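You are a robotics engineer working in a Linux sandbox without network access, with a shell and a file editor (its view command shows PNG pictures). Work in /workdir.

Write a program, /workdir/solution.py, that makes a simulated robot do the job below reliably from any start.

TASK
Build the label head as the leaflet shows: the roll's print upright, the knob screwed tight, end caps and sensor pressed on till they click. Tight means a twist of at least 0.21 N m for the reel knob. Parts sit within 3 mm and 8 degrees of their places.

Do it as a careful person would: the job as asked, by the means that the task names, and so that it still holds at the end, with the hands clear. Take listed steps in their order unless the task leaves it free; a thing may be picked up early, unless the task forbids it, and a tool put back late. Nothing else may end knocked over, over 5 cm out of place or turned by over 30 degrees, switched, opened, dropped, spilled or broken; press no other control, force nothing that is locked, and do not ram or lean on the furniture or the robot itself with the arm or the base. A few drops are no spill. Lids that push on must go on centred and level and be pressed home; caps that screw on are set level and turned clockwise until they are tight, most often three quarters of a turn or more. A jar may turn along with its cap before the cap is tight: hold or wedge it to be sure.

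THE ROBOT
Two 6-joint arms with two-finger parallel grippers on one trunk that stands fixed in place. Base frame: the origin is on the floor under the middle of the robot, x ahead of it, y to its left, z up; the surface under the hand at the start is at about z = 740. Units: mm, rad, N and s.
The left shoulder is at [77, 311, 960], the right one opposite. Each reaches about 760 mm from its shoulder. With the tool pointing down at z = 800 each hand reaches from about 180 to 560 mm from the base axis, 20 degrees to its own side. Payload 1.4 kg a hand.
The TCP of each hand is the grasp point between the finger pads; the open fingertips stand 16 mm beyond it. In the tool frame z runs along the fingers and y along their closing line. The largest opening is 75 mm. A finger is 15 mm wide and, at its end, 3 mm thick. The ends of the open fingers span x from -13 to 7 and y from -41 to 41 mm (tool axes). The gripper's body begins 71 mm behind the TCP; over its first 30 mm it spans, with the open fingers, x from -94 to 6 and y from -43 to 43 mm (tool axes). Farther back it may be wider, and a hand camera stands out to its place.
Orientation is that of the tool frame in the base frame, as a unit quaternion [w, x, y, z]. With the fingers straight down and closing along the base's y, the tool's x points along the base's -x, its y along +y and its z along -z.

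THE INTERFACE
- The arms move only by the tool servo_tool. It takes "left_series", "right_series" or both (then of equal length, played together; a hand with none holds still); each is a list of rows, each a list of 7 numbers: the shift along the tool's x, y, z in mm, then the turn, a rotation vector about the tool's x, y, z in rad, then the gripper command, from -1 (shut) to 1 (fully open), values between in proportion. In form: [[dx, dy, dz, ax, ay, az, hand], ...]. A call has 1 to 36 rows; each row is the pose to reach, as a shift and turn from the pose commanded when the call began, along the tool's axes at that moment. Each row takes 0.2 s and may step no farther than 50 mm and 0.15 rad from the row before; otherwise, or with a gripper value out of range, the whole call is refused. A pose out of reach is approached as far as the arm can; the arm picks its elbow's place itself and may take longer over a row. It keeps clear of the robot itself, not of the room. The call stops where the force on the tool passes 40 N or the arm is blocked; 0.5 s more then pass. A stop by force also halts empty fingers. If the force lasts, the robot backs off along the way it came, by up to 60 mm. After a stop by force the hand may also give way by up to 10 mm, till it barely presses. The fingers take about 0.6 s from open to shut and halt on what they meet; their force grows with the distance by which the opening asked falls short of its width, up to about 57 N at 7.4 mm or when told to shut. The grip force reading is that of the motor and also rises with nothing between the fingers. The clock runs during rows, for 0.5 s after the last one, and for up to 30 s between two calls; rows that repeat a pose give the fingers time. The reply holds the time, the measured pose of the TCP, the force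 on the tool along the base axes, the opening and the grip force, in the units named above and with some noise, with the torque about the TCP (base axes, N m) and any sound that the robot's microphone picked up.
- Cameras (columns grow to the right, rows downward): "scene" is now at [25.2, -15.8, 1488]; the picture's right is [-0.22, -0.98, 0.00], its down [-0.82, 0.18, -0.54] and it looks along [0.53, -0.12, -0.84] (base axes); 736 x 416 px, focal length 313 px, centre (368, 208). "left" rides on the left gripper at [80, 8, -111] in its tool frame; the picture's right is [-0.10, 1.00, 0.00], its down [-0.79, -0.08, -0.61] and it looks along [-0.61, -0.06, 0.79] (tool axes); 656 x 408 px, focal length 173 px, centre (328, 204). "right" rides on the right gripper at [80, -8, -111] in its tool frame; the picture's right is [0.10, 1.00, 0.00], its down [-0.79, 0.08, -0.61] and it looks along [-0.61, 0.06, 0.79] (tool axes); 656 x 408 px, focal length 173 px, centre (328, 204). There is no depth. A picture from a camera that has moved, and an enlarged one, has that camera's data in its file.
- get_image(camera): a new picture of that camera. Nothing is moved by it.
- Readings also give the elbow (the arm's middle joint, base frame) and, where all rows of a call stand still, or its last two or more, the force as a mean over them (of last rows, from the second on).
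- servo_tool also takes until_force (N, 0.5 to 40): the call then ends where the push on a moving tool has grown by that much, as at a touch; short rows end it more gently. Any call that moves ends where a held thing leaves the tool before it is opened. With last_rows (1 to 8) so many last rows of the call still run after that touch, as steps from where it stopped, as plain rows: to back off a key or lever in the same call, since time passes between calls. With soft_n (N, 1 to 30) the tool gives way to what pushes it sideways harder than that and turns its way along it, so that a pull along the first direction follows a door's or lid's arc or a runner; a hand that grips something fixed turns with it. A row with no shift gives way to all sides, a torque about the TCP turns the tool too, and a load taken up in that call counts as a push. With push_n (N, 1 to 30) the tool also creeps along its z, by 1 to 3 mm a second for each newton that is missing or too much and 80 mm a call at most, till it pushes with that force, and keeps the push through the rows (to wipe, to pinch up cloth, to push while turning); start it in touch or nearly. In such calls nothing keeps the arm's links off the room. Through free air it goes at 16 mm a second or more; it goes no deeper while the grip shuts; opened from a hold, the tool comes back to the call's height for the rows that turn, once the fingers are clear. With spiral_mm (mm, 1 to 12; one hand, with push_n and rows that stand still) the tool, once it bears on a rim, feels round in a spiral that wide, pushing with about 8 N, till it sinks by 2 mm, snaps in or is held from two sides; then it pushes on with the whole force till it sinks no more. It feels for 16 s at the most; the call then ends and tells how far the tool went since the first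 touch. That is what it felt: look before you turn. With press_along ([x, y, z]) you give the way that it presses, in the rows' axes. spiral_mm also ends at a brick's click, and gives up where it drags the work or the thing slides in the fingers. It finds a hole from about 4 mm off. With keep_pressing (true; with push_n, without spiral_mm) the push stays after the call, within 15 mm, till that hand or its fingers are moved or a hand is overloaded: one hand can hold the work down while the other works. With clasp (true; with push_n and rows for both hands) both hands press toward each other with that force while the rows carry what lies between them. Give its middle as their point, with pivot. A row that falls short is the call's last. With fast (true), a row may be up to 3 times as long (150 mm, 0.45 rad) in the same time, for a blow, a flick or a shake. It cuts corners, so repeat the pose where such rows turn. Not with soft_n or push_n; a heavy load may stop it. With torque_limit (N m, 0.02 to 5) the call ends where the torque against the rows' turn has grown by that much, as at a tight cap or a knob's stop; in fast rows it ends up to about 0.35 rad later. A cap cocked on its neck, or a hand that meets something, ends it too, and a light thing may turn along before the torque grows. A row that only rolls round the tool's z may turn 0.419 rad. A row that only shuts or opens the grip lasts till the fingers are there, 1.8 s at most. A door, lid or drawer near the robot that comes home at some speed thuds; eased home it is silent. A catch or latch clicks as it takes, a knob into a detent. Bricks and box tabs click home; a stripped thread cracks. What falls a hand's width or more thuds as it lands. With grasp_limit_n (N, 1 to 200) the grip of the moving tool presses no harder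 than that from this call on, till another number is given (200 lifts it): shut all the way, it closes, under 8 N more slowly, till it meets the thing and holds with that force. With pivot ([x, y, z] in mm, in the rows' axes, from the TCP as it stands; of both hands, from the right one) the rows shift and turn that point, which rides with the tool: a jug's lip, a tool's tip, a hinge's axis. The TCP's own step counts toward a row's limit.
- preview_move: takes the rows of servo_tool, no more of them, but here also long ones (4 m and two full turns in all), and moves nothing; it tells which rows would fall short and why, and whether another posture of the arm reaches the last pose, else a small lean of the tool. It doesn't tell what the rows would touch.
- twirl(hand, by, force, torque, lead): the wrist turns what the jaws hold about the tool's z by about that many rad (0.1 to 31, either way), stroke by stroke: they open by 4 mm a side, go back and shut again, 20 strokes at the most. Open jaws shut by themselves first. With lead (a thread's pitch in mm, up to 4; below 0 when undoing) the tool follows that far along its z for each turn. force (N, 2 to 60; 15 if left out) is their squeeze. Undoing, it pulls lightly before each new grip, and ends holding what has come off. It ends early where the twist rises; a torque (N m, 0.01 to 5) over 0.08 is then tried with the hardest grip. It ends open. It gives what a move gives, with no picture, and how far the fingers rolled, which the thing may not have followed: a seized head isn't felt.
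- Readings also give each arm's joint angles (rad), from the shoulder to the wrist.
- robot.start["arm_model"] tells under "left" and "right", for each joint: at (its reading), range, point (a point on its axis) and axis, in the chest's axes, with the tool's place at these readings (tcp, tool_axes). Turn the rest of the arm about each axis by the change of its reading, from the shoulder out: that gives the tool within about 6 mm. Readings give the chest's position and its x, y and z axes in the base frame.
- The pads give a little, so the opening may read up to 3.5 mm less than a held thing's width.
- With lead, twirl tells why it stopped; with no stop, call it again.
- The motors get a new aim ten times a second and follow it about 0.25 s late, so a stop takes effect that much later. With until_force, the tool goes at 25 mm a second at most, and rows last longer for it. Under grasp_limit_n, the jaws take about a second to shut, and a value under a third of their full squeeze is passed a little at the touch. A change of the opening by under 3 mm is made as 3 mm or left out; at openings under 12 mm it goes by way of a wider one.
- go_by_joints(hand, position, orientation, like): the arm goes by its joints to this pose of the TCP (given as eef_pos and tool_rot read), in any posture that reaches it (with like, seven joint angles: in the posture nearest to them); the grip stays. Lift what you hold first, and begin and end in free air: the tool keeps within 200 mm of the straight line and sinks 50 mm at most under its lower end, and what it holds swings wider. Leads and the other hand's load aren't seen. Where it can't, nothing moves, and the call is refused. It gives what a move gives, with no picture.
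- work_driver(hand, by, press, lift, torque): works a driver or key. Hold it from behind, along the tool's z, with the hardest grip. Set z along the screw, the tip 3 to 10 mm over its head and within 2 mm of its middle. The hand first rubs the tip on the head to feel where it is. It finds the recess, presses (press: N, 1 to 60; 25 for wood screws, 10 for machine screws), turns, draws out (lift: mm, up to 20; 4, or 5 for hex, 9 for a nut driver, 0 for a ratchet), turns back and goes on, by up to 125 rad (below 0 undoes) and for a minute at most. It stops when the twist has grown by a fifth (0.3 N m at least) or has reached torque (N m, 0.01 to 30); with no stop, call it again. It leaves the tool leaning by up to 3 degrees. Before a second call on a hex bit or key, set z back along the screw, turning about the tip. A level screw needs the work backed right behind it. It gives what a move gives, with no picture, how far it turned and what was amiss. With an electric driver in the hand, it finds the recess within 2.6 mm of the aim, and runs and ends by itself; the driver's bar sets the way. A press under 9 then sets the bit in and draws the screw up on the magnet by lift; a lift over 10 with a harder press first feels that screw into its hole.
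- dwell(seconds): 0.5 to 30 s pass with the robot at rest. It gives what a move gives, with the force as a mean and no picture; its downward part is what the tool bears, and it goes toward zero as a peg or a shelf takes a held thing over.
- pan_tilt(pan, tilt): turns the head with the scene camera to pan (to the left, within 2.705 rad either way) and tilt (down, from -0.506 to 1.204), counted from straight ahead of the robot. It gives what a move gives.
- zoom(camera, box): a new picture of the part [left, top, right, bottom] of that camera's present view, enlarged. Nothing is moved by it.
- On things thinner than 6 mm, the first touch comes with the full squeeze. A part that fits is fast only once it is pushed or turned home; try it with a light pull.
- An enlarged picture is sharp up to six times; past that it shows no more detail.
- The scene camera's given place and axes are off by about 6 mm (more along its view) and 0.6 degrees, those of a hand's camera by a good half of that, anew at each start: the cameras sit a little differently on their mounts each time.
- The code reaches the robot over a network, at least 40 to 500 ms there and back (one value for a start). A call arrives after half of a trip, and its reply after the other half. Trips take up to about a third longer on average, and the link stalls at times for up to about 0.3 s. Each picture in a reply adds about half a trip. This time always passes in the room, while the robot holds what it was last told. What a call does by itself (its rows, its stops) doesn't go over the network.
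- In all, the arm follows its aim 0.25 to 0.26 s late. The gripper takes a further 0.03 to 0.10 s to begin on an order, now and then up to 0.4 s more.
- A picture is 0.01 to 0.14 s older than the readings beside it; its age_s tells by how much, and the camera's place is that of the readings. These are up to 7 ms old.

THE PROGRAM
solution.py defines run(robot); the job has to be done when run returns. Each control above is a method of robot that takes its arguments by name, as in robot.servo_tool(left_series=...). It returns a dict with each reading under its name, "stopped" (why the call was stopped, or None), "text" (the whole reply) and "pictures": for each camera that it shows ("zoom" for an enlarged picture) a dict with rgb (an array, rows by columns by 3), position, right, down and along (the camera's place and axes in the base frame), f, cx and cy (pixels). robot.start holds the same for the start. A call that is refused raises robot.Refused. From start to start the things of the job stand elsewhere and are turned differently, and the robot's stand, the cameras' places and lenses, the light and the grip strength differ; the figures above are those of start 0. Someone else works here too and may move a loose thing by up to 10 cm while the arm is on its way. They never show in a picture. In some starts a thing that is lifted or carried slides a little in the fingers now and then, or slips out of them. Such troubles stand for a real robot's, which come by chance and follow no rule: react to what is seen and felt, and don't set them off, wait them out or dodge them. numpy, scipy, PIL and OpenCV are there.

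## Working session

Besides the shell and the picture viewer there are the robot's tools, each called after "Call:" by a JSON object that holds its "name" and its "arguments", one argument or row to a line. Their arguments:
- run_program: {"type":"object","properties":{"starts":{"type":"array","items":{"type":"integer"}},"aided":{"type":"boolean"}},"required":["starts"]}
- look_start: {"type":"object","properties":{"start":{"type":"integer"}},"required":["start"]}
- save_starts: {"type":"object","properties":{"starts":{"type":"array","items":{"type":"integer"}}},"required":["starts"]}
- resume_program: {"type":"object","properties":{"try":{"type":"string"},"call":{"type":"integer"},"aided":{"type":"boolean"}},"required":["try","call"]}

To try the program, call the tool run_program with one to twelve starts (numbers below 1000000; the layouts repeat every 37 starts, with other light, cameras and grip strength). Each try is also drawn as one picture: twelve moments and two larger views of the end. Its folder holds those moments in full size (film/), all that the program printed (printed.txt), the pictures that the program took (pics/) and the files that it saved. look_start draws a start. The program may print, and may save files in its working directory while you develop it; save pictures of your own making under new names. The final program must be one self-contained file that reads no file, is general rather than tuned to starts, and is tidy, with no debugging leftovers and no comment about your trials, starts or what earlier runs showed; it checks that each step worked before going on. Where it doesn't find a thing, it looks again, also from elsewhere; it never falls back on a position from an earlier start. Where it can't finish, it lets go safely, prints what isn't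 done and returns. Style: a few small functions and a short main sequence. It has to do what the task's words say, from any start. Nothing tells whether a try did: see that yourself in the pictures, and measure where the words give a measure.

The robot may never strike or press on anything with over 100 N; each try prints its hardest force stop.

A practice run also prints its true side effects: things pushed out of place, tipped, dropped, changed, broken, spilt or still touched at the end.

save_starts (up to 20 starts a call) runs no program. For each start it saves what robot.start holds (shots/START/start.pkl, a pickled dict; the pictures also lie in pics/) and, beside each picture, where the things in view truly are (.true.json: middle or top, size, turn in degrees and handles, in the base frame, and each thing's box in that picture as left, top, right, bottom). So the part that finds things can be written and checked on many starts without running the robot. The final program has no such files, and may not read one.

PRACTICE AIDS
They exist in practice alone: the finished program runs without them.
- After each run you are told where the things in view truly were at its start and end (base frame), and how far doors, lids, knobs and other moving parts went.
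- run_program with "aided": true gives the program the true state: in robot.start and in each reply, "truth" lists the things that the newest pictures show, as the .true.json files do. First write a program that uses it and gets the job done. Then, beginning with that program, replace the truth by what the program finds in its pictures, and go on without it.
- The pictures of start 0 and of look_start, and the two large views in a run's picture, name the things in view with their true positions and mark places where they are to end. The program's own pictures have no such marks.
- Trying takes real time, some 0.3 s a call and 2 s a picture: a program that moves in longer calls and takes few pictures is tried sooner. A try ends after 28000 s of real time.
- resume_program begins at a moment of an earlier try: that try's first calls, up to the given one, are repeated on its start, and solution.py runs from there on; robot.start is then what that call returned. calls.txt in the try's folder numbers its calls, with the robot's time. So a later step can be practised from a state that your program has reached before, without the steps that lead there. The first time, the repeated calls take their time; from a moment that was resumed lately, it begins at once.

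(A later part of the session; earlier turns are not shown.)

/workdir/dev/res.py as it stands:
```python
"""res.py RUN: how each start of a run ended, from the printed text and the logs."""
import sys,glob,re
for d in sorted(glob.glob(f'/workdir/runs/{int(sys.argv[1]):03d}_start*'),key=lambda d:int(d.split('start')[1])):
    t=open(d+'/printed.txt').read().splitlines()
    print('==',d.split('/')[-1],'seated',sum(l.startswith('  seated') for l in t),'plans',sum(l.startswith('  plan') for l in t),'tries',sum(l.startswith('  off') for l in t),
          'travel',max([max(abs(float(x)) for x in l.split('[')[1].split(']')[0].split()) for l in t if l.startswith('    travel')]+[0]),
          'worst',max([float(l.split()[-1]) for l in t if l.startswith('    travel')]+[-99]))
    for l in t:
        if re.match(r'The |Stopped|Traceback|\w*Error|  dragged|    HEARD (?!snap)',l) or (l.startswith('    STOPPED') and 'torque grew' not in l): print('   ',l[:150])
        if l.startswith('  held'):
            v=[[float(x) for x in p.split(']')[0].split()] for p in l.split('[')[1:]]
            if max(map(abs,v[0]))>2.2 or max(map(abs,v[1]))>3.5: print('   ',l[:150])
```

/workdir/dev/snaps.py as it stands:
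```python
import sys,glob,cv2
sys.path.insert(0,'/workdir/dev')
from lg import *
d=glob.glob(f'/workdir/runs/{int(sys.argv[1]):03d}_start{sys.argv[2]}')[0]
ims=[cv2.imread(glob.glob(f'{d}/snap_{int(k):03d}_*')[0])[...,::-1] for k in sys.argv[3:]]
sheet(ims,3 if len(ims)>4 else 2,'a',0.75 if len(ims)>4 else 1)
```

Call:
{"name": "run_program", "arguments": {
  "starts": [6,10,11,12,14,15,16,17],
  "aided": true
}}

```text
start 6: the program ran to its end; ended at 45 s after 33 calls; force stops 0; side effects: none; picture: runs/022_start6/film.png
truly, at the start (base frame, mm): label head plate middle [514.0, 68.0, 786.0], turned -88.0 degrees; reel hub middle [488.0, 382.0, 762.0], turned -32.0 degrees; narrow label roll middle [425.0, 494.0, 760.0], turned -151.0 degrees; reel disc middle [380.0, 86.0, 747.0], turned 90.0 degrees; guide roller middle [394.0, 348.0, 761.0], turned -97.0 degrees; guide roller middle [394.0, 272.0, 761.0], turned -114.0 degrees; drive roller middle [626.0, -316.0, 761.0], turned 42.0 degrees; card core middle [604.0, -116.0, 761.0], turned 137.0 degrees; peel block middle [455.0, -121.0, 761.0], turned -53.0 degrees; reel knob middle [578.0, 315.0, 748.0], turned -115.0 degrees; end cap middle [542.0, -229.0, 747.0], turned 30.0 degrees; end cap middle [590.0, -246.0, 747.0], turned 141.0 degrees; gap sensor middle [719.0, -221.0, 749.0], turned -22.0 degrees
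truly, at the end (base frame, mm): label head plate middle [579.0, 67.0, 786.0], turned -88.0 degrees; reel hub middle [488.0, 382.0, 762.0], turned -32.0 degrees; narrow label roll middle [425.0, 494.0, 760.0], turned -151.0 degrees; reel disc middle [380.0, 86.0, 747.0], turned 90.0 degrees; guide roller middle [394.0, 348.0, 761.0], turned -97.0 degrees; guide roller middle [394.0, 272.0, 761.0], turned -114.0 degrees; drive roller middle [626.0, -316.0, 761.0], turned 42.0 degrees; card core middle [604.0, -116.0, 761.0], turned 137.0 degrees; peel block middle [455.0, -121.0, 761.0], turned -53.0 degrees; reel knob middle [578.0, 315.0, 748.0], turned -115.0 degrees; end cap middle [542.0, -229.0, 747.0], turned 30.0 degrees; end cap middle [590.0, -246.0, 747.0], turned 141.0 degrees; gap sensor middle [719.0, -221.0, 749.0], turned -22.0 degrees
[410. 130. 907.] 0.85 [ -5.  -21.5   7. ]
    travel [1.6 1.1 2. ] 461 390 800 -10.8
  cal left [491. 136. 876.] 0.27 [-6.7 -4.3 14.8]
    travel [-0.   0.7 -3.5] 436 463 800 -4.9
  cal left [487. 208. 877.] 0.31 [-18.5  -3.3   8.7]
    travel [ 0.7  0.8 -2.3] 415 436 800 -19.6
  cal left [434. 119. 877.] 0.46 [32.9  7.9 17.5]
    travel [-2.2  1.3 -3.7] 492 416 800 -27.8
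  cal left [502.  85. 877.] 0.21 [11.4  3.2  2.2]
    travel [ 0.1  2.  -3. ] 436 491 800 -28.4
  cal left [396.  22. 877.] 0.51 [17.9  2.2 36.6]
    travel [ 0.  -0.8  1.6] 469 434 800 -47.6
  cal left [458.  52. 876.] 0.22 [ 9.1 19.8  7.1]
  errors [ 0.6  0.4 -0.2  2.   1.9 -2.8] [10.9  1.5  0.2] [0.1 0.  0. ] [1.2 1.3 0.6] 0.1
Stopped: the left hand's camera does not find the plate. Not fitted: reel hub, label roll, reel disc, reel knob, back guide roller, front guide roller, back end cap, front end cap, card core, drive roller, peel block, gap sensor.
    travel [ 0.3 -0.7  0.6] 228 469 800 -36.3
cpu 7.739887233
............................................................................................................................................................................................................................................................................................................................................................................................................................................................................................................................................................................................................................................................................................................................................................................................................................................................................................................................................................................................................................................................................................................................................................................................................................................................................................................................................................................................................................................................................................................................................................

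start 10: the program ran to its end; ended at 1140 s after 549 calls; force stops 4, the hardest at 40 N; side effects: none; picture: runs/022_start10/film.png
truly, at the start (base frame, mm): label head plate middle [579.0, -122.0, 786.0], turned 1.0 degrees; reel hub middle [543.0, 151.0, 762.0], turned -61.0 degrees; narrow label roll middle [451.0, 309.0, 760.0], turned 47.0 degrees; reel disc middle [374.0, 70.0, 747.0], turned -60.0 degrees; guide roller middle [447.0, 380.0, 761.0], turned 125.0 degrees; guide roller middle [662.0, 65.0, 761.0], turned -168.0 degrees; drive roller middle [381.0, -303.0, 761.0], turned 55.0 degrees; card core middle [403.0, -234.0, 761.0], turned -13.0 degrees; peel block middle [470.0, -387.0, 761.0], turned -156.0 degrees; reel knob middle [639.0, 195.0, 748.0], turned 150.0 degrees; end cap middle [471.0, -2.0, 747.0], turned 91.0 degrees; gap sensor middle [526.0, -262.0, 749.0], turned -34.0 degrees
truly, at the end (base frame, mm): label head plate middle [578.0, -122.0, 786.0], turned 1.0 degrees; reel hub middle [488.0, -104.0, 781.0], turned -165.0 degrees; narrow label roll middle [489.0, -104.0, 782.0], turned 75.0 degrees; reel disc middle [488.0, -103.0, 811.0], turned -85.0 degrees; guide roller middle [549.0, -168.0, 780.0], turned 60.0 degrees; guide roller middle [565.0, -82.0, 780.0], turned 130.0 degrees; drive roller middle [381.0, -303.0, 761.0], turned 55.0 degrees; card core middle [403.0, -234.0, 761.0], turned -13.0 degrees; peel block middle [470.0, -387.0, 761.0], turned -156.0 degrees; reel knob middle [488.0, -103.0, 827.0], turned -130.0 degrees; end cap middle [566.0, -82.0, 808.0], turned 57.0 degrees; end cap middle [800.0, -286.0, 747.0], turned -155.0 degrees; gap sensor middle [526.0, -262.0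, 749.0], turned -34.0 degrees
ront end cap [ 788. -277.  760.] 0.83 [ 801. -281.  740.] 1.0
  plan drag front end cap right [-50.   0.   0.] [[0.03, -0.62, 0.79], [-1.0, -0.02, 0.02], [-0.0, -0.79, -0.62]] 10
    travel [10.6 -1.7 40.8] 730 230 800 -17.5
None 0.0, 0.01, 0.04]
right_finger_gap: 0.0
right_finger_force: 0.1
right_joint angles: [0.086, 1.356, 0.0, 0.56, 0.171, 1.614, -1.504]
right_elbow: [337.1, -276.0, 1015.9]
right joints allow a turn about the tool's z of: [0.175, -0.524]
chest position: [-0.1, -0.0, 959.9]
chest axes: [[1.0, 0.0, 0.0], [0.0, 1.0, 0.0], [0.0, 0.0, 1.0]]
head pan, tilt: [0.002, 0.998]
stops so far: 6, the hardest at 40 N
The front end cap: the right hand did not get there; trying again.
    travel [  3.1   0.6 -20.6] 228 744 800 -66.1
  find plate [ 578.1 -117.3  740. ] 0.94
  seek front end cap [ 788. -277.  760.] 0.83 [ 800. -281.  740.] 1.0
Stopped: the front end cap could not be fitted. Not fitted: front end cap, card core, drive roller, peel block, gap sensor.
cpu 55.021620611
..........................................................................................................................................................................................................................................................................................................................................................................................................................................................................................................................................................................................................................................................................................................................................................................................................................................................................................................................................................................................................................................................................................................................................................................................................................................................................................................................................................................................................................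..................................................................................................................................

start 11: the program ran to its end; ended at 967 s after 560 calls; force stops 0; side effects: none; picture: runs/022_start11/film.png
truly, at the start (base frame, mm): label head plate middle [489.0, -83.0, 786.0], turned -162.0 degrees; reel hub middle [511.0, 302.0, 762.0], turned 13.0 degrees; narrow label roll middle [377.0, 316.0, 760.0], turned 170.0 degrees; reel disc middle [529.0, 133.0, 747.0], turned 116.0 degrees; guide roller middle [435.0, 79.0, 761.0], turned 14.0 degrees; guide roller middle [610.0, 81.0, 761.0], turned 140.0 degrees; drive roller middle [293.0, -121.0, 761.0], turned -56.0 degrees; card core middle [712.0, -248.0, 761.0], turned -7.0 degrees; peel block middle [399.0, -352.0, 761.0], turned 153.0 degrees; reel knob middle [640.0, 152.0, 748.0], turned -54.0 degrees; end cap middle [540.0, -312.0, 747.0], turned -36.0 degrees; end cap middle [464.0, -495.0, 747.0], turned -64.0 degrees; gap sensor middle [356.0, -285.0, 749.0], turned -15.0 degrees
truly, at the end (base frame, mm): label head plate middle [490.0, -83.0, 786.0], turned -162.0 degrees; reel hub middle [581.0, -75.0, 781.0], turned -99.0 degrees; narrow label roll middle [581.0, -75.0, 782.0], turned 64.0 degrees; reel disc middle [581.0, -75.0, 811.0], turned 62.0 degrees; guide roller middle [506.0, -31.0, 780.0], turned -78.0 degrees; guide roller middle [513.0, -117.0, 780.0], turned 67.0 degrees; drive roller middle [454.0, -121.0, 780.0], turned -163.0 degrees; card core middle [399.0, -149.0, 780.0], turned -62.0 degrees; peel block middle [381.0, -70.0, 777.0], turned -162.0 degrees; reel knob middle [582.0, -75.0, 827.0], turned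 79.0 degrees; end cap middle [505.0, -31.0, 808.0], turned 72.0 degrees; end cap middle [513.0, -118.0, 808.0], turned 39.0 degrees; gap sensor middle [448.0, -49.0, 780.0], turned 17.0 degrees
 0.95
    snap 122 wide call 545
  off [-1.22  1.65 -0.28] [-0.17  0.06  0.34]
    settle [-0.72  0.03 -0.35] [ 0.22  0.03 -0.17] [-0.5  0.   0.2]
  bear 4.0 3.0 [0.37 0.06 1.09] [ 0.35 -0.06 -0.16] [2.5 2.2 3. ] False
  bear -1 3.0 [ 0.28 -0.21  0.21] [ 0.27  0.18 -0.17] [-3.4 -1.4  4. ] False
  bear 0.2 6 [-0.02  0.01 -0.09] [ 0.17  0.33 -0.09] [-1.2 -0.2  6.7] False
  bear -0.1 9 [-0.49  0.23 -0.19] [ 0.29  0.31 -0.19] [ 1.7  0.7 10.5] False
  bear -0.2 12 [-0.86  0.36 -1.09] [ 0.17  0.33 -0.09] [ 0.2 -0.3 13.5] False
  bear -1.1 15 [-0.8  -0.28 -1.69] [ 0.16  0.21 -0.2 ] [-0.4  0.9 15.9] False
    HEARD snap
  bear -1.7 18 [-1.15 -0.19 -3.18] [ 0.17  0.33 -0.09] [ 1.   1.8 17.9] True
  bear -3.2 0.0 [ 0.3   1.13 -0.21] [ 0.21 -0.04  0.05] [-0.9  0.1 -0.6] True
  plate [0.29 0.09 1.22] [ 0.39 -0.03  0.03] 0.89
    snap 123 wide call 559
  seated gap sensor [0.38 0.14 0.68] [ 0.07 -0.12 -0.61] 0.8
    snap 124 seated call 559
    travel [0.9 0.4 0.7] 228 462 930 0.5
cpu 48.20474147
......................................................................................................................................................................................................................................................................................................................................................................................................................................................................................................................................................................................................................................................................................................................................................................................................................................................................................................................................................................................................................................................................................................................................................................................................................................................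......................................................................................................................................................................................................................................................................................................

start 12: the program ran to its end; ended at 1350 s after 702 calls; force stops 0; side effects: none; picture: runs/022_start12/film.png
truly, at the start (base frame, mm): label head plate middle [513.0, -108.0, 786.0], turned -98.0 degrees; reel hub middle [639.0, 123.0, 762.0], turned -68.0 degrees; narrow label roll middle [389.0, 116.0, 760.0], turned 83.0 degrees; reel disc middle [686.0, -14.0, 747.0], turned -76.0 degrees; guide roller middle [526.0, 323.0, 761.0], turned 8.0 degrees; guide roller middle [485.0, 75.0, 761.0], turned 84.0 degrees; drive roller middle [391.0, -322.0, 761.0], turned 126.0 degrees; card core middle [378.0, -238.0, 761.0], turned 0.0 degrees; peel block middle [372.0, -10.0, 761.0], turned 157.0 degrees; reel knob middle [393.0, 265.0, 748.0], turned 70.0 degrees; end cap middle [635.0, -247.0, 747.0], turned -27.0 degrees; end cap middle [480.0, -437.0, 747.0], turned -7.0 degrees; gap sensor middle [663.0, -458.0, 749.0], turned -169.0 degrees
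truly, at the end (base frame, mm): label head plate middle [510.0, -105.0, 786.0], turned -97.0 degrees; reel hub middle [541.0, -19.0, 781.0], turned -111.0 degrees; narrow label roll middle [540.0, -19.0, 782.0], turned 132.0 degrees; reel disc middle [540.0, -19.0, 811.0], turned 22.0 degrees; guide roller middle [551.0, -98.0, 780.0], turned -72.0 degrees; guide roller middle [469.0, -70.0, 780.0], turned 153.0 degrees; drive roller middle [530.0, -153.0, 780.0], turned -97.0 degrees; card core middle [534.0, -215.0, 780.0], turned -73.0 degrees; peel block middle [454.0, -200.0, 777.0], turned -98.0 degrees; reel knob middle [541.0, -18.0, 827.0], turned -37.0 degrees; end cap middle [469.0, -70.0, 808.0], turned -79.0 degrees; end cap middle [552.0, -98.0, 808.0], turned -155.0 degrees; gap sensor middle [462.0, -130.0, 780.0], turned 82.0 degrees
.3 -0.1]
    settle [ 0.14 -0.64 -1.4 ] [-0.22  0.1   0.03] [-1.6 -1.1 -0.5]
    settle [ 0.46  0.15 -1.03] [-0.03  0.09  0.18] [-0.3  0.   0.2]
  bear 4.0 3.0 [0.64 0.54 2.44] [ 0.   -0.17 -0.1 ] [1.4 0.4 3.4] False
  bear -0.6 3.0 [-0.17  0.39  1.9 ] [ 0.25 -0.06 -0.15] [-0.3  0.2  2.7] False
  bear 1.9 6 [-0.1   0.51  1.57] [ 0.08 -0.07 -0.17] [0.1 0.4 4.7] False
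  bear 1.6 9 [-0.13  0.89  0.63] [ 0.4  -0.06 -0.06] [-2.  -0.9  8.2] False
  bear 0.6 12 [0.16 0.93 0.13] [ 0.4  -0.06 -0.06] [-0.1  0.2 10.2] False
  bear 0.1 15 [-0.18  1.55 -0.58] [ 0.33 -0.14 -0.15] [-1.1  0.5 13.6] False
    HEARD snap
  bear -0.6 18 [ 0.56  1.84 -1.98] [ 0.33 -0.13 -0.15] [ 1.5  0.5 16.7] True
  bear -2.0 0.0 [0.3  0.02 1.62] [-0.15 -0.17 -0.19] [ 1.4  1.8 -0.2] True
  plate [-0.01  0.04 -0.13] [ 0.13 -0.01  0.01] 0.95
    snap 129 wide call 701
  seated gap sensor [-0.05 -0.06  1.33] [ 0.03 -0.02 -1.42] 0.74
    snap 130 seated call 701
    travel [-0.2 -1.  -1. ] 228 433 930 -0.9
cpu 52.855126901
............................................................................................................................................................................................................................................................................................................................................................................................................................................................................................................................................................................................................................................................................................................................................................................................................................................................................................................................................................................................................................................................................................................................................................................................................................................................................................................................................................................................................................................................................................................................................................

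start 14: the program ran to its end; ended at 1167 s after 678 calls; force stops 0; side effects: none; picture: runs/022_start14/film.png
truly, at the start (base frame, mm): label head plate middle [472.0, -101.0, 786.0], turned -12.0 degrees; reel hub middle [411.0, 352.0, 762.0], turned -51.0 degrees; narrow label roll middle [624.0, 254.0, 760.0], turned -32.0 degrees; reel disc middle [475.0, 91.0, 747.0], turned 123.0 degrees; guide roller middle [344.0, 222.0, 761.0], turned -10.0 degrees; guide roller middle [578.0, 29.0, 761.0], turned -109.0 degrees; drive roller middle [665.0, -143.0, 761.0], turned -9.0 degrees; card core middle [424.0, -418.0, 761.0], turned -116.0 degrees; peel block middle [680.0, -62.0, 761.0], turned -105.0 degrees; reel knob middle [677.0, 119.0, 748.0], turned -179.0 degrees; end cap middle [329.0, -244.0, 747.0], turned -17.0 degrees; end cap middle [548.0, -404.0, 747.0], turned -137.0 degrees; gap sensor middle [415.0, -345.0, 749.0], turned 28.0 degrees
truly, at the end (base frame, mm): label head plate middle [472.0, -102.0, 786.0], turned -12.0 degrees; reel hub middle [388.0, -63.0, 781.0], turned 177.0 degrees; narrow label roll middle [387.0, -63.0, 782.0], turned -38.0 degrees; reel disc middle [387.0, -63.0, 811.0], turned -26.0 degrees; guide roller middle [434.0, -140.0, 780.0], turned 39.0 degrees; guide roller middle [468.0, -60.0, 780.0], turned -88.0 degrees; drive roller middle [521.0, -87.0, 780.0], turned 77.0 degrees; card core middle [583.0, -88.0, 780.0], turned -173.0 degrees; peel block middle [560.0, -167.0, 777.0], turned 168.0 degrees; reel knob middle [388.0, -63.0, 827.0], turned 135.0 degrees; end cap middle [433.0, -139.0, 808.0], turned -26.0 degrees; end cap middle [468.0, -60.0, 808.0], turned 137.0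 degrees; gap sensor middle [492.0, -152.0, 780.0], turned -12.0 degrees
 snap 168 held call 664
  plate [ 0.03 -0.    0.21] [ 0.04 -0.26 -0.01] 0.92
    snap 169 wide call 664
  off [-0.49 -0.08 -0.95] [-0.02  0.22 -0.26]
    settle [-0.5  -0.38 -0.81] [0.12 0.22 0.24] [-1.3 -0.5 -0.1]
  bear 4.0 3.0 [-0.61 -0.16  1.02] [-0.31 -0.13  0.21] [-0.7 -1.1  1.7] False
  bear -1 3.0 [-0.02 -0.38  0.57] [-0.17 -0.36  0.09] [-0.6 -0.7  4.6] False
  bear 0.6 6 [-0.23 -0.2   0.21] [-0.3  -0.25  0.21] [ 1.1 -1.5  5.4] False
  bear 0.2 9 [-0.17 -1.08 -0.29] [-0.29 -0.25  0.1 ] [1.1 0.4 8.5] False
  bear -0.3 12 [-0.35 -0.7  -1.07] [-0.42 -0.26  0.21] [ 1.6  0.4 11.4] False
    HEARD snap
  bear -1.1 15 [-0.59 -0.95 -3.05] [-0.43 -0.14  0.21] [ 0.4 -0.8 13.9] True
  bear -3.1 0.0 [ 0.21 -0.18  0.16] [ 0.14 -0.08  0.34] [ 1.9 -0.3  2.4] True
  plate [ 0.33 -0.53  0.44] [ 0.08 -0.19 -0.08] 0.98
    snap 170 wide call 677
  seated gap sensor [-0.43 -0.03  1.02] [-0.08  0.36  0.6 ] 0.78
    snap 171 seated call 677
    travel [0.4 0.2 0.6] 228 452 885 0.7
cpu 64.680190682
................................................................................................................................................................................................................................................................................................................................................................................................................................................................................................................................................................................................................................................................................................................................................................................................................................................................................................................................................................................................................................................................................................................................................................................................................................................................................................................................................................................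............................................................................................................................................................................

start 15: the program ran to its end; ended at 689 s after 406 calls; force stops 0; side effects: none; picture: runs/022_start15/film.png
truly, at the start (base frame, mm): label head plate middle [478.0, -113.0, 786.0], turned -102.0 degrees; reel hub middle [370.0, 107.0, 762.0], turned 23.0 degrees; narrow label roll middle [377.0, 329.0, 760.0], turned -9.0 degrees; reel disc middle [515.0, 183.0, 747.0], turned 140.0 degrees; guide roller middle [659.0, 131.0, 761.0], turned -148.0 degrees; guide roller middle [620.0, -73.0, 761.0], turned 26.0 degrees; drive roller middle [345.0, -490.0, 761.0], turned 49.0 degrees; card core middle [408.0, -328.0, 761.0], turned -170.0 degrees; peel block middle [341.0, -405.0, 761.0], turned -79.0 degrees; reel knob middle [380.0, 244.0, 748.0], turned 115.0 degrees; end cap middle [634.0, -167.0, 747.0], turned 144.0 degrees; end cap middle [631.0, -253.0, 747.0], turned -162.0 degrees; gap sensor middle [639.0, -345.0, 749.0], turned 174.0 degrees
truly, at the end (base frame, mm): label head plate middle [478.0, -113.0, 786.0], turned -102.0 degrees; reel hub middle [516.0, -29.0, 781.0], turned 57.0 degrees; narrow label roll middle [516.0, -29.0, 782.0], turned 8.0 degrees; reel disc middle [517.0, -29.0, 811.0], turned 78.0 degrees; guide roller middle [659.0, 131.0, 761.0], turned -148.0 degrees; guide roller middle [620.0, -73.0, 761.0], turned 26.0 degrees; drive roller middle [345.0, -490.0, 761.0], turned 49.0 degrees; card core middle [408.0, -328.0, 761.0], turned -170.0 degrees; peel block middle [341.0, -405.0, 761.0], turned -79.0 degrees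; reel knob middle [517.0, -29.0, 834.0], turned 66.0 degrees; end cap middle [634.0, -167.0, 747.0], turned 144.0 degrees; end cap middle [631.0, -253.0, 747.0], turned -162.0 degrees; gap sensor middle [639.0, -345.0, 749.0], turned 174.0 degrees
urn about the tool's z of: [2.094, -1.92] | chest position: [-0.1, 0.0, 960.0] | chest axes: [[1.0, 0.0, 0.0], [0.0, 1.0, 0.0], [0.0, 0.0, 1.0]] | head pan, tilt: [-0.002, 1.0]
    travel [ 0.5 -3.3  0.5] 430 229 800 -69.7
  seek reel knob [588.   9. 760.] 0.34 [598.  -6. 756.] 0.0
    STOPPED None  as the arm can: row 14 (row 14: joint 4 at its end (1 is at the shoulder); short by 4.0 mm and 0.035 rad) | right joints allow a turn about the tool's z of: [2.094, -2.094] | chest position: [-0.1, 0.0, 960.0] | chest axes: [[1.0, 0.0, 0.0], [0.0, 1.0, 0.0], [0.0, 0.0, 1.0]] | head pan, tilt: [-0.002, 1.0]
    travel [2.2 5.3 1.4] 430 429 800 -82.0
  seek reel knob [565.  81. 760.] 0.4 [554.  80. 740.] 1.0
    travel [ 1.1 -2.6 -0.3] 228 431 800 -66.1
  find plate [ 472.1 -117.3  740. ] 0.93
Stopped: the reel knob could not be fitted. Not fitted: reel knob, back guide roller, front guide roller, back end cap, front end cap, card core, drive roller, peel block, gap sensor.
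cpu 42.851983443
............................................................................................................................................................................................................................................................................................................................................................................................................................................................................................................................................................................................................................................................................................................................................................................................................................................................................................................................................................................................................................................................................................................................................................................................................................................................................................................................................................................................................................................................................................................................................................

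start 16: the program ran to its end; ended at 45 s after 30 calls; force stops 0; side effects: none; picture: runs/022_start16/film.png
truly, at the start (base frame, mm): label head plate middle [347.0, -104.0, 786.0], turned 61.0 degrees; reel hub middle [284.0, 116.0, 762.0], turned -95.0 degrees; narrow label roll middle [327.0, 240.0, 760.0], turned -19.0 degrees; reel disc middle [580.0, 141.0, 747.0], turned -171.0 degrees; guide roller middle [530.0, -88.0, 761.0], turned -42.0 degrees; guide roller middle [510.0, 68.0, 761.0], turned -105.0 degrees; drive roller middle [410.0, -522.0, 761.0], turned 47.0 degrees; card core middle [273.0, -302.0, 761.0], turned -149.0 degrees; peel block middle [533.0, 5.0, 761.0], turned -144.0 degrees; reel knob middle [445.0, 221.0, 748.0], turned -160.0 degrees; end cap middle [304.0, -430.0, 747.0], turned 71.0 degrees; end cap middle [440.0, -460.0, 747.0], turned -66.0 degrees; gap sensor middle [585.0, -460.0, 749.0], turned 37.0 degrees
truly, at the end (base frame, mm): label head plate middle [347.0, -104.0, 786.0], turned 61.0 degrees; reel hub middle [284.0, 116.0, 762.0], turned -95.0 degrees; narrow label roll middle [327.0, 240.0, 760.0], turned -19.0 degrees; reel disc middle [580.0, 141.0, 747.0], turned -171.0 degrees; guide roller middle [530.0, -88.0, 761.0], turned -42.0 degrees; guide roller middle [510.0, 68.0, 761.0], turned -105.0 degrees; drive roller middle [410.0, -522.0, 761.0], turned 47.0 degrees; card core middle [273.0, -302.0, 761.0], turned -149.0 degrees; peel block middle [533.0, 5.0, 761.0], turned -144.0 degrees; reel knob middle [445.0, 221.0, 748.0], turned -160.0 degrees; end cap middle [304.0, -430.0, 747.0], turned 71.0 degrees; end cap middle [440.0, -460.0, 747.0], turned -66.0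 degrees; gap sensor middle [585.0, -460.0, 749.0], turned 37.0 degrees
, 1.934, 1.199, 1.571, 0.002] | right_elbow: [66.1, -320.8, 1224.1] | left joints allow a turn about the tool's z of: [2.618, 0.0] | chest position: [0.1, -0.0, 959.8] | chest axes: [[1.0, 0.0, 0.0], [0.0, 1.0, 0.0], [0.0, 0.0, 1.0]] | head pan, tilt: [-0.002, 1.0]
    travel [  52.9 -130.1   63.9] 201 475 885 -3.1
None t_force: [0.2, 0.4, 0.3]
right_torque: [0.01, 0.03, -0.02]
right_finger_gap: 75.0
right_finger_force: 0.1
right_joint angles: [-1.307, 0.007, 0.0, 1.934, 1.199, 1.571, 0.002]
right_elbow: [66.1, -320.8, 1224.1]
left joints allow a turn about the tool's z of: [2.618, 0.0]
chest position: [0.1, -0.0, 959.8]
chest axes: [[1.0, 0.0, 0.0], [0.0, 1.0, 0.0], [0.0, 0.0, 1.0]]
head pan, tilt: [-0.002, 1.0]
Stopped: the left hand did not get there. Not fitted: reel hub, label roll, reel disc, reel knob, back guide roller, front guide roller, back end cap, front end cap, card core, drive roller, peel block, gap sensor.
    travel [-2.   1.7 -2.2] 228 334 800 -3.9
cpu 7.567117848
.................................................................................................................................................................................................................................................................................................................................................................................................................................................................................................................................................................................................................................................................................................................................................................................................................................................................................................................................................................................................................................................................................................................................................................................................................................................................................................................................................................................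...........................................................................................................................................................................

start 17: the program ran to its end; ended at 881 s after 490 calls; force stops 0; side effects: none; picture: runs/022_start17/film.png
truly, at the start (base frame, mm): label head plate middle [428.0, 239.0, 786.0], turned -90.0 degrees; reel hub middle [488.0, 593.0, 762.0], turned -27.0 degrees; narrow label roll middle [361.0, 523.0, 760.0], turned -48.0 degrees; reel disc middle [642.0, 371.0, 747.0], turned -84.0 degrees; guide roller middle [632.0, 211.0, 761.0], turned -97.0 degrees; guide roller middle [767.0, 372.0, 761.0], turned -30.0 degrees; drive roller middle [376.0, -173.0, 761.0], turned 107.0 degrees; card core middle [633.0, 44.0, 761.0], turned -144.0 degrees; peel block middle [432.0, -67.0, 761.0], turned -176.0 degrees; reel knob middle [315.0, 172.0, 748.0], turned 86.0 degrees; end cap middle [595.0, 162.0, 747.0], turned -92.0 degrees; end cap middle [535.0, -140.0, 747.0], turned 22.0 degrees; gap sensor middle [359.0, -270.0, 749.0], turned 149.0 degrees
truly, at the end (base frame, mm): label head plate middle [428.0, 239.0, 786.0], turned -90.0 degrees; reel hub middle [448.0, 329.0, 781.0], turned -46.0 degrees; narrow label roll middle [448.0, 329.0, 782.0], turned -123.0 degrees; reel disc middle [448.0, 329.0, 811.0], turned -157.0 degrees; guide roller middle [384.0, 269.0, 780.0], turned -125.0 degrees; guide roller middle [469.0, 251.0, 780.0], turned -115.0 degrees; drive roller middle [454.0, 195.0, 780.0], turned 90.0 degrees; card core middle [465.0, 134.0, 780.0], turned -139.0 degrees; peel block middle [383.0, 139.0, 777.0], turned 90.0 degrees; reel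 knob middle [448.0, 329.0, 827.0], turned -16.0 degrees; end cap middle [383.0, 269.0, 808.0], turned -60.0 degrees; end cap middle [468.0, 251.0, 808.0], turned 6.0 degrees; gap sensor middle [383.0, 209.0, 780.0], turned 91.0 degrees
 settle [-0.21 -0.45 -1.23] [ 0.02 -0.11 -0.04] [-1.5  1.6  0.6]
  bear 4.0 3.0 [-0.84 -0.08  3.77] [ 0.18 -0.06  0.11] [-0.1  0.3  2.1] False
  bear -1.0 0 [-0.6  -0.4   3.66] [0.11 0.02 0.2 ] [-1.8  1.   3.4] False
  bear 0.7 3.0 [-0.46 -0.48  3.37] [ 0.18 -0.06 -0.21] [-0.5  0.6  4.9] False
  bear 3.4 6 [-0.56  0.01  3.49] [ 0.34 -0.05 -0.14] [-1.   0.4  5.7] False
  bear 3.5 9 [-0.16  0.13  3.18] [ 0.18 -0.05 -0.13] [-2.3 -0.1  9.3] False
  bear 3.2 12 [-1.23  0.51  2.47] [ 0.34  0.11 -0.22] [-2.   0.8 11.2] False
  bear 2.5 15 [-1.23  0.53  2.06] [ 0.34  0.27 -0.21] [ 0.1  0.  15.6] False
    HEARD snap
  bear 2.1 18 [-1.08  0.99  0.87] [ 0.42  0.36 -0.29] [-0.3  0.2 19.4] True
  bear 0.9 0.0 [ 0.41 -0.34  3.06] [ 0.18  0.12 -0.13] [-0.5  1.1  0.4] True
  plate [0.36 0.67 0.72] [-0.46  0.03  0.06] 0.93
    snap 123 wide call 489
  seated gap sensor [1.19 0.24 2.05] [ 0.4  -0.43 -0.07] 0.85
    snap 124 seated call 489
    travel [ 2.8  1.4 -2.7] 228 338 825 -2.0
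cpu 45.988468861
............................................................................................................................................................................................................................................................................................................................................................................................................................................................................................................................................................................................................................................................................................................................................................................................................................................................................................................................................................................................................................................................................................................................................................................................................................................................................................................................................................................................................................................................................................................................................................
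```

```bash
cd /workdir; python dev/res.py 22
```

```text
== 022_start6 seated 0 plans 0 tries 0 travel 3.7 worst -4.9
    Stopped: the left hand's camera does not find the plate. Not fitted: reel hub, label roll, reel disc, reel knob, back guide roller, front guide roller
== 022_start10 seated 7 plans 23 tries 7 travel 59.8 worst -0.1
    The reel knob: it is no longer where it was; trying again.
      held reel knob [-1.38  0.17  2.3 ] [-0.09 -2.04  0.05] 0.71 0.71
      held reel knob [ 2.8   0.1  -3.35] [ 0.05  2.49 -0.  ] 0.6 0.6
      held reel knob [-2.03  0.11  2.39] [-0.   -1.68  0.  ] 0.52 0.59
      held back guide roller [2.79 0.11 6.9 ] [-0.07  3.89  0.07] 0.78 0.78
        STOPPED stopped in row 8 (right hand): the force on the tool passed its limit at 40 N (the readings are from after the stop); the commanded pose i
      dragged [ 26.72  -3.71 -25.7 ] [ 4.   0.4 -2.2]
        STOPPED stopped in row 4 (right hand): the arm was blocked (hand on something outside); the commanded pose is now the measured one , -0.524] | che
      dragged [-16.26  -1.51 -31.41] [ 1.4  0.7 -0.3]
        STOPPED None can: row 3 (row 3: the arm is stretched; short by 9.0 mm and 0.0 rad) | right joints allow a turn about the tool's z of: [0.0, -0.175
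        STOPPED None  1: the arm is stretched; short by 8.0 mm and 0.017 rad) | right joints allow a turn about the tool's z of: [0.0, -0.175] | chest pos
        STOPPED None n: row 1 (row 1: the arm is stretched; short by 7.0 mm and 0.017 rad) | right joints allow a turn about the tool's z of: [0.0, -0.175
      dragged [-4.29 -0.12 -2.34] [ 2.3 -0.4 -0.6]
        STOPPED None w 2 (row 2: the arm is stretched; short by 6.0 mm and 0.0 rad) | right joints allow a turn about the tool's z of: [0.0, -0.175] | che
        STOPPED None w 1 (row 1: the arm is stretched; short by 4.0 mm and 0.0 rad) | right joints allow a turn about the tool's z of: [0.0, -0.524] | che
        STOPPED stopped in row 2 (right hand): the arm was blocked (hand on something outside); the commanded pose is now the measured one , -0.524] | che
    The front end cap: it is no longer where it was; trying again.
        STOPPED None w 2: the arm is stretched; short by 11.0 mm and 0.0 rad) | right joints allow a turn about the tool's z of: [0.0, -0.524] | chest pos
        STOPPED None w 1 (row 1: the arm is stretched; short by 3.0 mm and 0.0 rad) | right joints allow a turn about the tool's z of: [0.0, -0.175] | che
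        STOPPED None rm can: row 1 (row 1: the arm is stretched; short by 6.0 mm and 0.0 rad) | right joints allow a turn about the tool's z of: [0.0, 0.0
    The front end cap: it is no longer where it was; trying again.
        STOPPED stopped in row 3 (right hand): the force on the tool passed its limit at 40 N (the readings are from after the stop); the commanded pose i
        STOPPED stopped in row 3 (right hand): the force on the tool passed its limit at 40 N (the readings are from after the stop); the commanded pose i
        STOPPED None : row 3 (row 3: the arm is stretched; short by 10.0 mm and 0.017 rad) | right joints allow a turn about the tool's z of: [0.0, -0.524
    The front end cap: it is no longer where it was; trying again.
        STOPPED None ow 3: the arm is stretched; short by 8.0 mm and 0.0 rad) | right joints allow a turn about the tool's z of: [0.0, -0.524] | chest pos
        STOPPED None 2: the arm is stretched; short by 9.0 mm and 0.017 rad) | right joints allow a turn about the tool's z of: [0.0, -0.524] | chest posi
        STOPPED None 2: the arm is stretched; short by 7.0 mm and 0.017 rad) | right joints allow a turn about the tool's z of: [0.0, -0.175] | chest posi
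    The front end cap: it is no longer where it was; trying again.
        STOPPED stopped in row 4 (right hand): the force on the tool passed its limit at 40 N (the readings are from after the stop); the commanded pose i
        STOPPED None  1: the arm is stretched; short by 7.0 mm and 0.017 rad) | right joints allow a turn about the tool's z of: [0.0, -0.175] | chest pos
        STOPPED None  (row 2: the arm is stretched; short by 10.0 mm and 0.017 rad) | right joints allow a turn about the tool's z of: [0.0, -0.524] | che
    The front end cap: it is no longer where it was; trying again.
    The front end cap: the right hand did not get there; trying again.
        STOPPED None ow 2: the arm is stretched; short by 7.0 mm and 0.0 rad) | right joints allow a turn about the tool's z of: [0.0, -0.175] | chest pos
        STOPPED None w 1: the arm is stretched; short by 6.0 mm and 0.0 rad) | right joints allow a turn about the tool's z of: [0.0, -0.175] | chest posi
        STOPPED None n: row 2 (row 2: the arm is stretched; short by 7.0 mm and 0.017 rad) | right joints allow a turn about the tool's z of: [0.0, -0.175
    The front end cap: it is no longer where it was; trying again.
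    The front end cap: the right hand did not get there; trying again.
    The front end cap: the right hand did not get there; trying again.
    Stopped: the front end cap could not be fitted. Not fitted: front end cap, card core, drive roller, peel block, gap sensor.
== 022_start11 seated 12 plans 15 tries 14 travel 8.4 worst 0.5
      held gap sensor [ 1.83 -0.4   4.91] [ 0.1   0.96 -0.12] 0.86 0.86
== 022_start12 seated 12 plans 18 tries 12 travel 6.0 worst 0.3
      held reel disc [-4.57  0.3  -0.44] [ 0.07 -0.22 -0.08] 0.82 0.82
        STOPPED stopped in row 1 (left hand): the held thing left the tool; the commanded pose is now the measured one 4.1] | left joints allow a turn abo
    The back guide roller: it slipped out of the fingers; trying again.
        STOPPED stopped in row 5 (right hand): the held thing left the tool; the commanded pose is now the measured one 9] | right joints allow a turn abo
    The peel block: it slipped out of the fingers; trying again.
== 022_start14 seated 12 plans 17 tries 33 travel 7.3 worst 0.7
    The reel knob: it is no longer where it was; trying again.
      held reel knob [-1.36  1.02  3.11] [-0.04 -1.63  0.01] 0.67 0.67
    The reel knob: it does not go on; trying again.
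      held gap sensor [ 1.5  -0.57 -2.42] [-0.18 -2.35  0.18] 0.86 0.91
    The gap sensor: it does not go on; trying again.
      held gap sensor [-1.21  0.08  2.21] [ 0.21  0.44 -0.58] 0.78 0.8
== 022_start15 seated 3 plans 5 tries 12 travel 11.4 worst 0.6
      held reel knob [-3.25  0.86  1.98] [ 0.03 -1.75 -0.01] 0.69 0.69
    The reel knob: it does not go on; trying again.
    The reel knob: it slipped out of the fingers; trying again.
        STOPPED None  as the arm can: row 22 (row 22: joint 4 at its end (1 is at the shoulder); short by 4.0 mm and 0.035 rad) | right joints allow a tur
        STOPPED None r as the arm can: row 15 (row 15: joint 4 at its end (1 is at the shoulder); short by 2.0 mm and 0.07 rad) | right joints allow a tur
        STOPPED None e arm can: row 22 (row 22: joint 4 at its end (1 is at the shoulder); short by 5.0 mm and 0.035 rad) | right joints allow a turn abou
        STOPPED None  as the arm can: row 14 (row 14: joint 4 at its end (1 is at the shoulder); short by 3.0 mm and 0.035 rad) | right joints allow a tur
        STOPPED None r as the arm can: row 22 (row 22: joint 4 at its end (1 is at the shoulder); short by 6.0 mm and 0.035 rad) | right joints allow a tu
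        STOPPED None  as the arm can: row 14 (row 14: joint 4 at its end (1 is at the shoulder); short by 4.0 mm and 0.035 rad) | right joints allow a tur
        STOPPED None r as the arm can: row 22 (row 22: joint 4 at its end (1 is at the shoulder); short by 5.0 mm and 0.035 rad) | right joints allow a tu
        STOPPED None  as the arm can: row 14 (row 14: joint 4 at its end (1 is at the shoulder); short by 4.0 mm and 0.035 rad) | right joints allow a tur
        STOPPED None r as the arm can: row 22 (row 22: joint 4 at its end (1 is at the shoulder); short by 4.0 mm and 0.035 rad) | right joints allow a tu
        STOPPED None  as the arm can: row 14 (row 14: joint 4 at its end (1 is at the shoulder); short by 4.0 mm and 0.035 rad) | right joints allow a tur
        STOPPED None r as the arm can: row 22 (row 22: joint 4 at its end (1 is at the shoulder); short by 5.0 mm and 0.035 rad) | right joints allow a tu
        STOPPED None  as the arm can: row 14 (row 14: joint 4 at its end (1 is at the shoulder); short by 4.0 mm and 0.035 rad) | right joints allow a tur
        STOPPED None r as the arm can: row 22 (row 22: joint 4 at its end (1 is at the shoulder); short by 5.0 mm and 0.035 rad) | right joints allow a tu
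        STOPPED None  arm can: row 14 (row 14: joint 4 at its end (1 is at the shoulder); short by 3.0 mm and 0.035 rad) | right joints allow a turn about
        STOPPED None r as the arm can: row 22 (row 22: joint 4 at its end (1 is at the shoulder); short by 4.0 mm and 0.017 rad) | right joints allow a tu
        STOPPED None  as the arm can: row 14 (row 14: joint 4 at its end (1 is at the shoulder); short by 4.0 mm and 0.035 rad) | right joints allow a tur
        STOPPED None  as the arm can: row 22 (row 22: joint 4 at its end (1 is at the shoulder); short by 5.0 mm and 0.035 rad) | right joints allow a tur
        STOPPED None  arm can: row 14 (row 14: joint 4 at its end (1 is at the shoulder); short by 3.0 mm and 0.035 rad) | right joints allow a turn about
        STOPPED None r as the arm can: row 22 (row 22: joint 4 at its end (1 is at the shoulder); short by 4.0 mm and 0.035 rad) | right joints allow a tu
        STOPPED None  as the arm can: row 14 (row 14: joint 4 at its end (1 is at the shoulder); short by 4.0 mm and 0.035 rad) | right joints allow a tur
    Stopped: the reel knob could not be fitted. Not fitted: reel knob, back guide roller, front guide roller, back end cap, front end cap, card core, driv
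== 022_start16 seated 0 plans 0 tries 0 travel 130.1 worst -3.1
        STOPPED None : 0.1 | right_joint angles: [-1.307, 0.007, 0.0, 1.934, 1.199, 1.571, 0.002] | right_elbow: [66.1, -320.8, 1224.1] | left joints allo
    Stopped: the left hand did not get there. Not fitted: reel hub, label roll, reel disc, reel knob, back guide roller, front guide roller, back end cap,
== 022_start17 seated 12 plans 15 tries 14 travel 9.3 worst -0.9
      held gap sensor [0.41 0.29 1.18] [ 0.06  3.82 -0.43] 0.94 0.94
      held gap sensor [ 4.24 -0.33 -1.75] [-0.07 -1.44  0.06] 0.94 0.94
```

```bash
cd /workdir; for s in 15 14; do echo == $s; awk '/plan reel knob/,/does not go on/' runs/022_start$s/printed.txt | grep -E 'plan|loose|held|  plate|off|bear|grip' | grep -v snap | cut -c1-110 | head -24;  awk '/plan reel knob/,/does not go on/' runs/022_start$s/printed.txt | grep snap | head -12 | awk '{printf "%s%s ",$2,$3}'; done
```

```text
== 15
  plan reel knob left tilt 30 30 h 9 cost 30.5 0.0 from [374. 239. 740.] to [511. -35. 818.]
  loose reel knob [-5.2  1.9 -1.1] 0.67
  loose reel knob [ 0.1  0.7 -0.4] 0.72
  grip 30.9 30.8
  held reel knob [-3.25  0.86  1.98] [ 0.03 -1.75 -0.01] 0.69 0.69
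  held reel knob [-0.04 -0.05  0.11] [-0.09  0.04  0.05] 0.7 0.69
  plate [-0.32 -0.29 -0.36] [-0.33  0.02 -0.11] 0.91
  held reel knob [ 0.1   0.03 -0.1 ] [-0.04 -0.08  0.02] 0.7 0.69
  plate [0.88 0.7  0.04] [-0.21 -0.    0.02] 0.95
  off [-1.48 -1.01 -0.73] [-0.2  -0.01 -0.2 ]
  bear 10.7 3.0 [-0.03 -0.23 12.26] [ 0.28 -0.18  0.07] [-1.5  0.9  1.9] False
  held reel knob [-0.15 -0.01  0.18] [ 0.03  0.02 -0.01] 0.71 0.7
  plate [-0.16  0.01 -0.01] [-0.2  -0.06  0.05] 0.95
  off [-1.28 -0.44 -2.96] [-0.1  -0.19 -0.13]
  bear 10.7 3.0 [-0.71  0.06 13.29] [0.02 0.2  0.15] [ 2.1 -1.4  4. ] False
  held reel knob [ 0.17 -0.01 -0.22] [-0.06 -0.05  0.03] 0.65 0.67
  plate [0.79 0.52 0.32] [-0.21  0.02  0.04] 0.94
  off [-1.36 -0.79 -1.83] [ 0.15  0.21 -0.15]
  bear 10.7 3.0 [-0.23  0.23 12.71] [ 0.3  -0.23  0.39] [ 2.5 -0.4  5.3] False
  held reel knob [-0.17  0.02  0.2 ] [ 0.02 -0.01 -0.01] 0.71 0.71
  plate [-0.33  0.2  -0.01] [-0.18  0.04  0.02] 0.93
  off [-1.32  0.64  0.31] [-0.04 -0.2   0.05]
  bear 10.7 3.0 [-0.23  0.31 12.79] [ 0.01  0.17 -0.2 ] [-0.6 -0.3  3.5] False
  held reel knob [ 0.15 -0.03 -0.19] [-0.01 -0.04  0.01] 0.68 0.68
28loose 29loose 30held 31held 32wide 33held 34wide 35held 36wide 37held 38wide 39held == 14
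  plan reel knob left tilt 42 42 h 9 cost 32.6 0.0 from [668. 129. 740.] to [382. -54. 818.]
  loose reel knob [9.7 1.1 1.3] 0.07
  plan reel knob left tilt 30 30 h 9 cost 22.4 0.0 from [646. 193. 740.] to [381. -54. 818.]
  loose reel knob [-1.4  2.1  1.1] 0.72
  loose reel knob [ 2.1  0.4 -0.2] 0.68
  grip 30.9 30.3
  held reel knob [-1.36  1.02  3.11] [-0.04 -1.63  0.01] 0.67 0.67
  held reel knob [ 0.1   0.18 -0.2 ] [-0.14 -0.16  0.07] 0.64 0.66
  plate [0.34 1.3  1.22] [ 0.3  -0.18  0.17] 0.85
  held reel knob [-0.18 -0.04  0.26] [-0.15 -0.07  0.08] 0.63 0.6
  plate [-0.65 -0.08  1.3 ] [ 0.17 -0.01 -0.01] 0.82
  off [ 0.23  0.77 -0.52] [ 0.56 -0.18  0.04]
  bear 10.7 3.0 [ 0.5   0.71 11.66] [-0.11  0.09  0.37] [-0.2 -0.2  3.4] False
  held reel knob [ 0.25  0.1  -0.33] [-0.06  0.    0.03] 0.64 0.66
  plate [0.25 0.06 1.54] [ 0.2   0.   -0.03] 0.83
  off [-0.88 -0.46  1.59] [-0.18 -0.17  0.04]
  bear 10.7 3.0 [-2.97 -0.01 11.8 ] [ 0.28  0.34 -0.36] [-1.7  3.   1.9] False
  held reel knob [-0.01 -0.1   0.  ] [-0.01  0.15  0.01] 0.62 0.63
  plate [0.99 0.47 1.5 ] [ 0.22 -0.03  0.08] 0.82
  off [-2.18 -0.06 -0.88] [ 0.38  0.5  -0.39]
  bear 10.7 3.0 [-0.18  0.67 11.87] [-0.05 -0.01  0.2 ] [ 0.3 -1.3  3.1] False
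  held reel knob [-0.12  0.04  0.16] [-0.06 -0.14  0.03] 0.66 0.64
  plate [0.14 0.54 1.61] [ 0.25 -0.06  0.04] 0.83
  off [-0.02  0.09  0.84] [-0.17 -0.39  0.14]
36loose 37loose 38loose 39held 40held 41wide 42held 43wide 44held 45wide 46held 47wide 
```

```bash
cd /workdir; python dev/snaps.py 22 15 29 30 33 35
```

```text
(no output)
```

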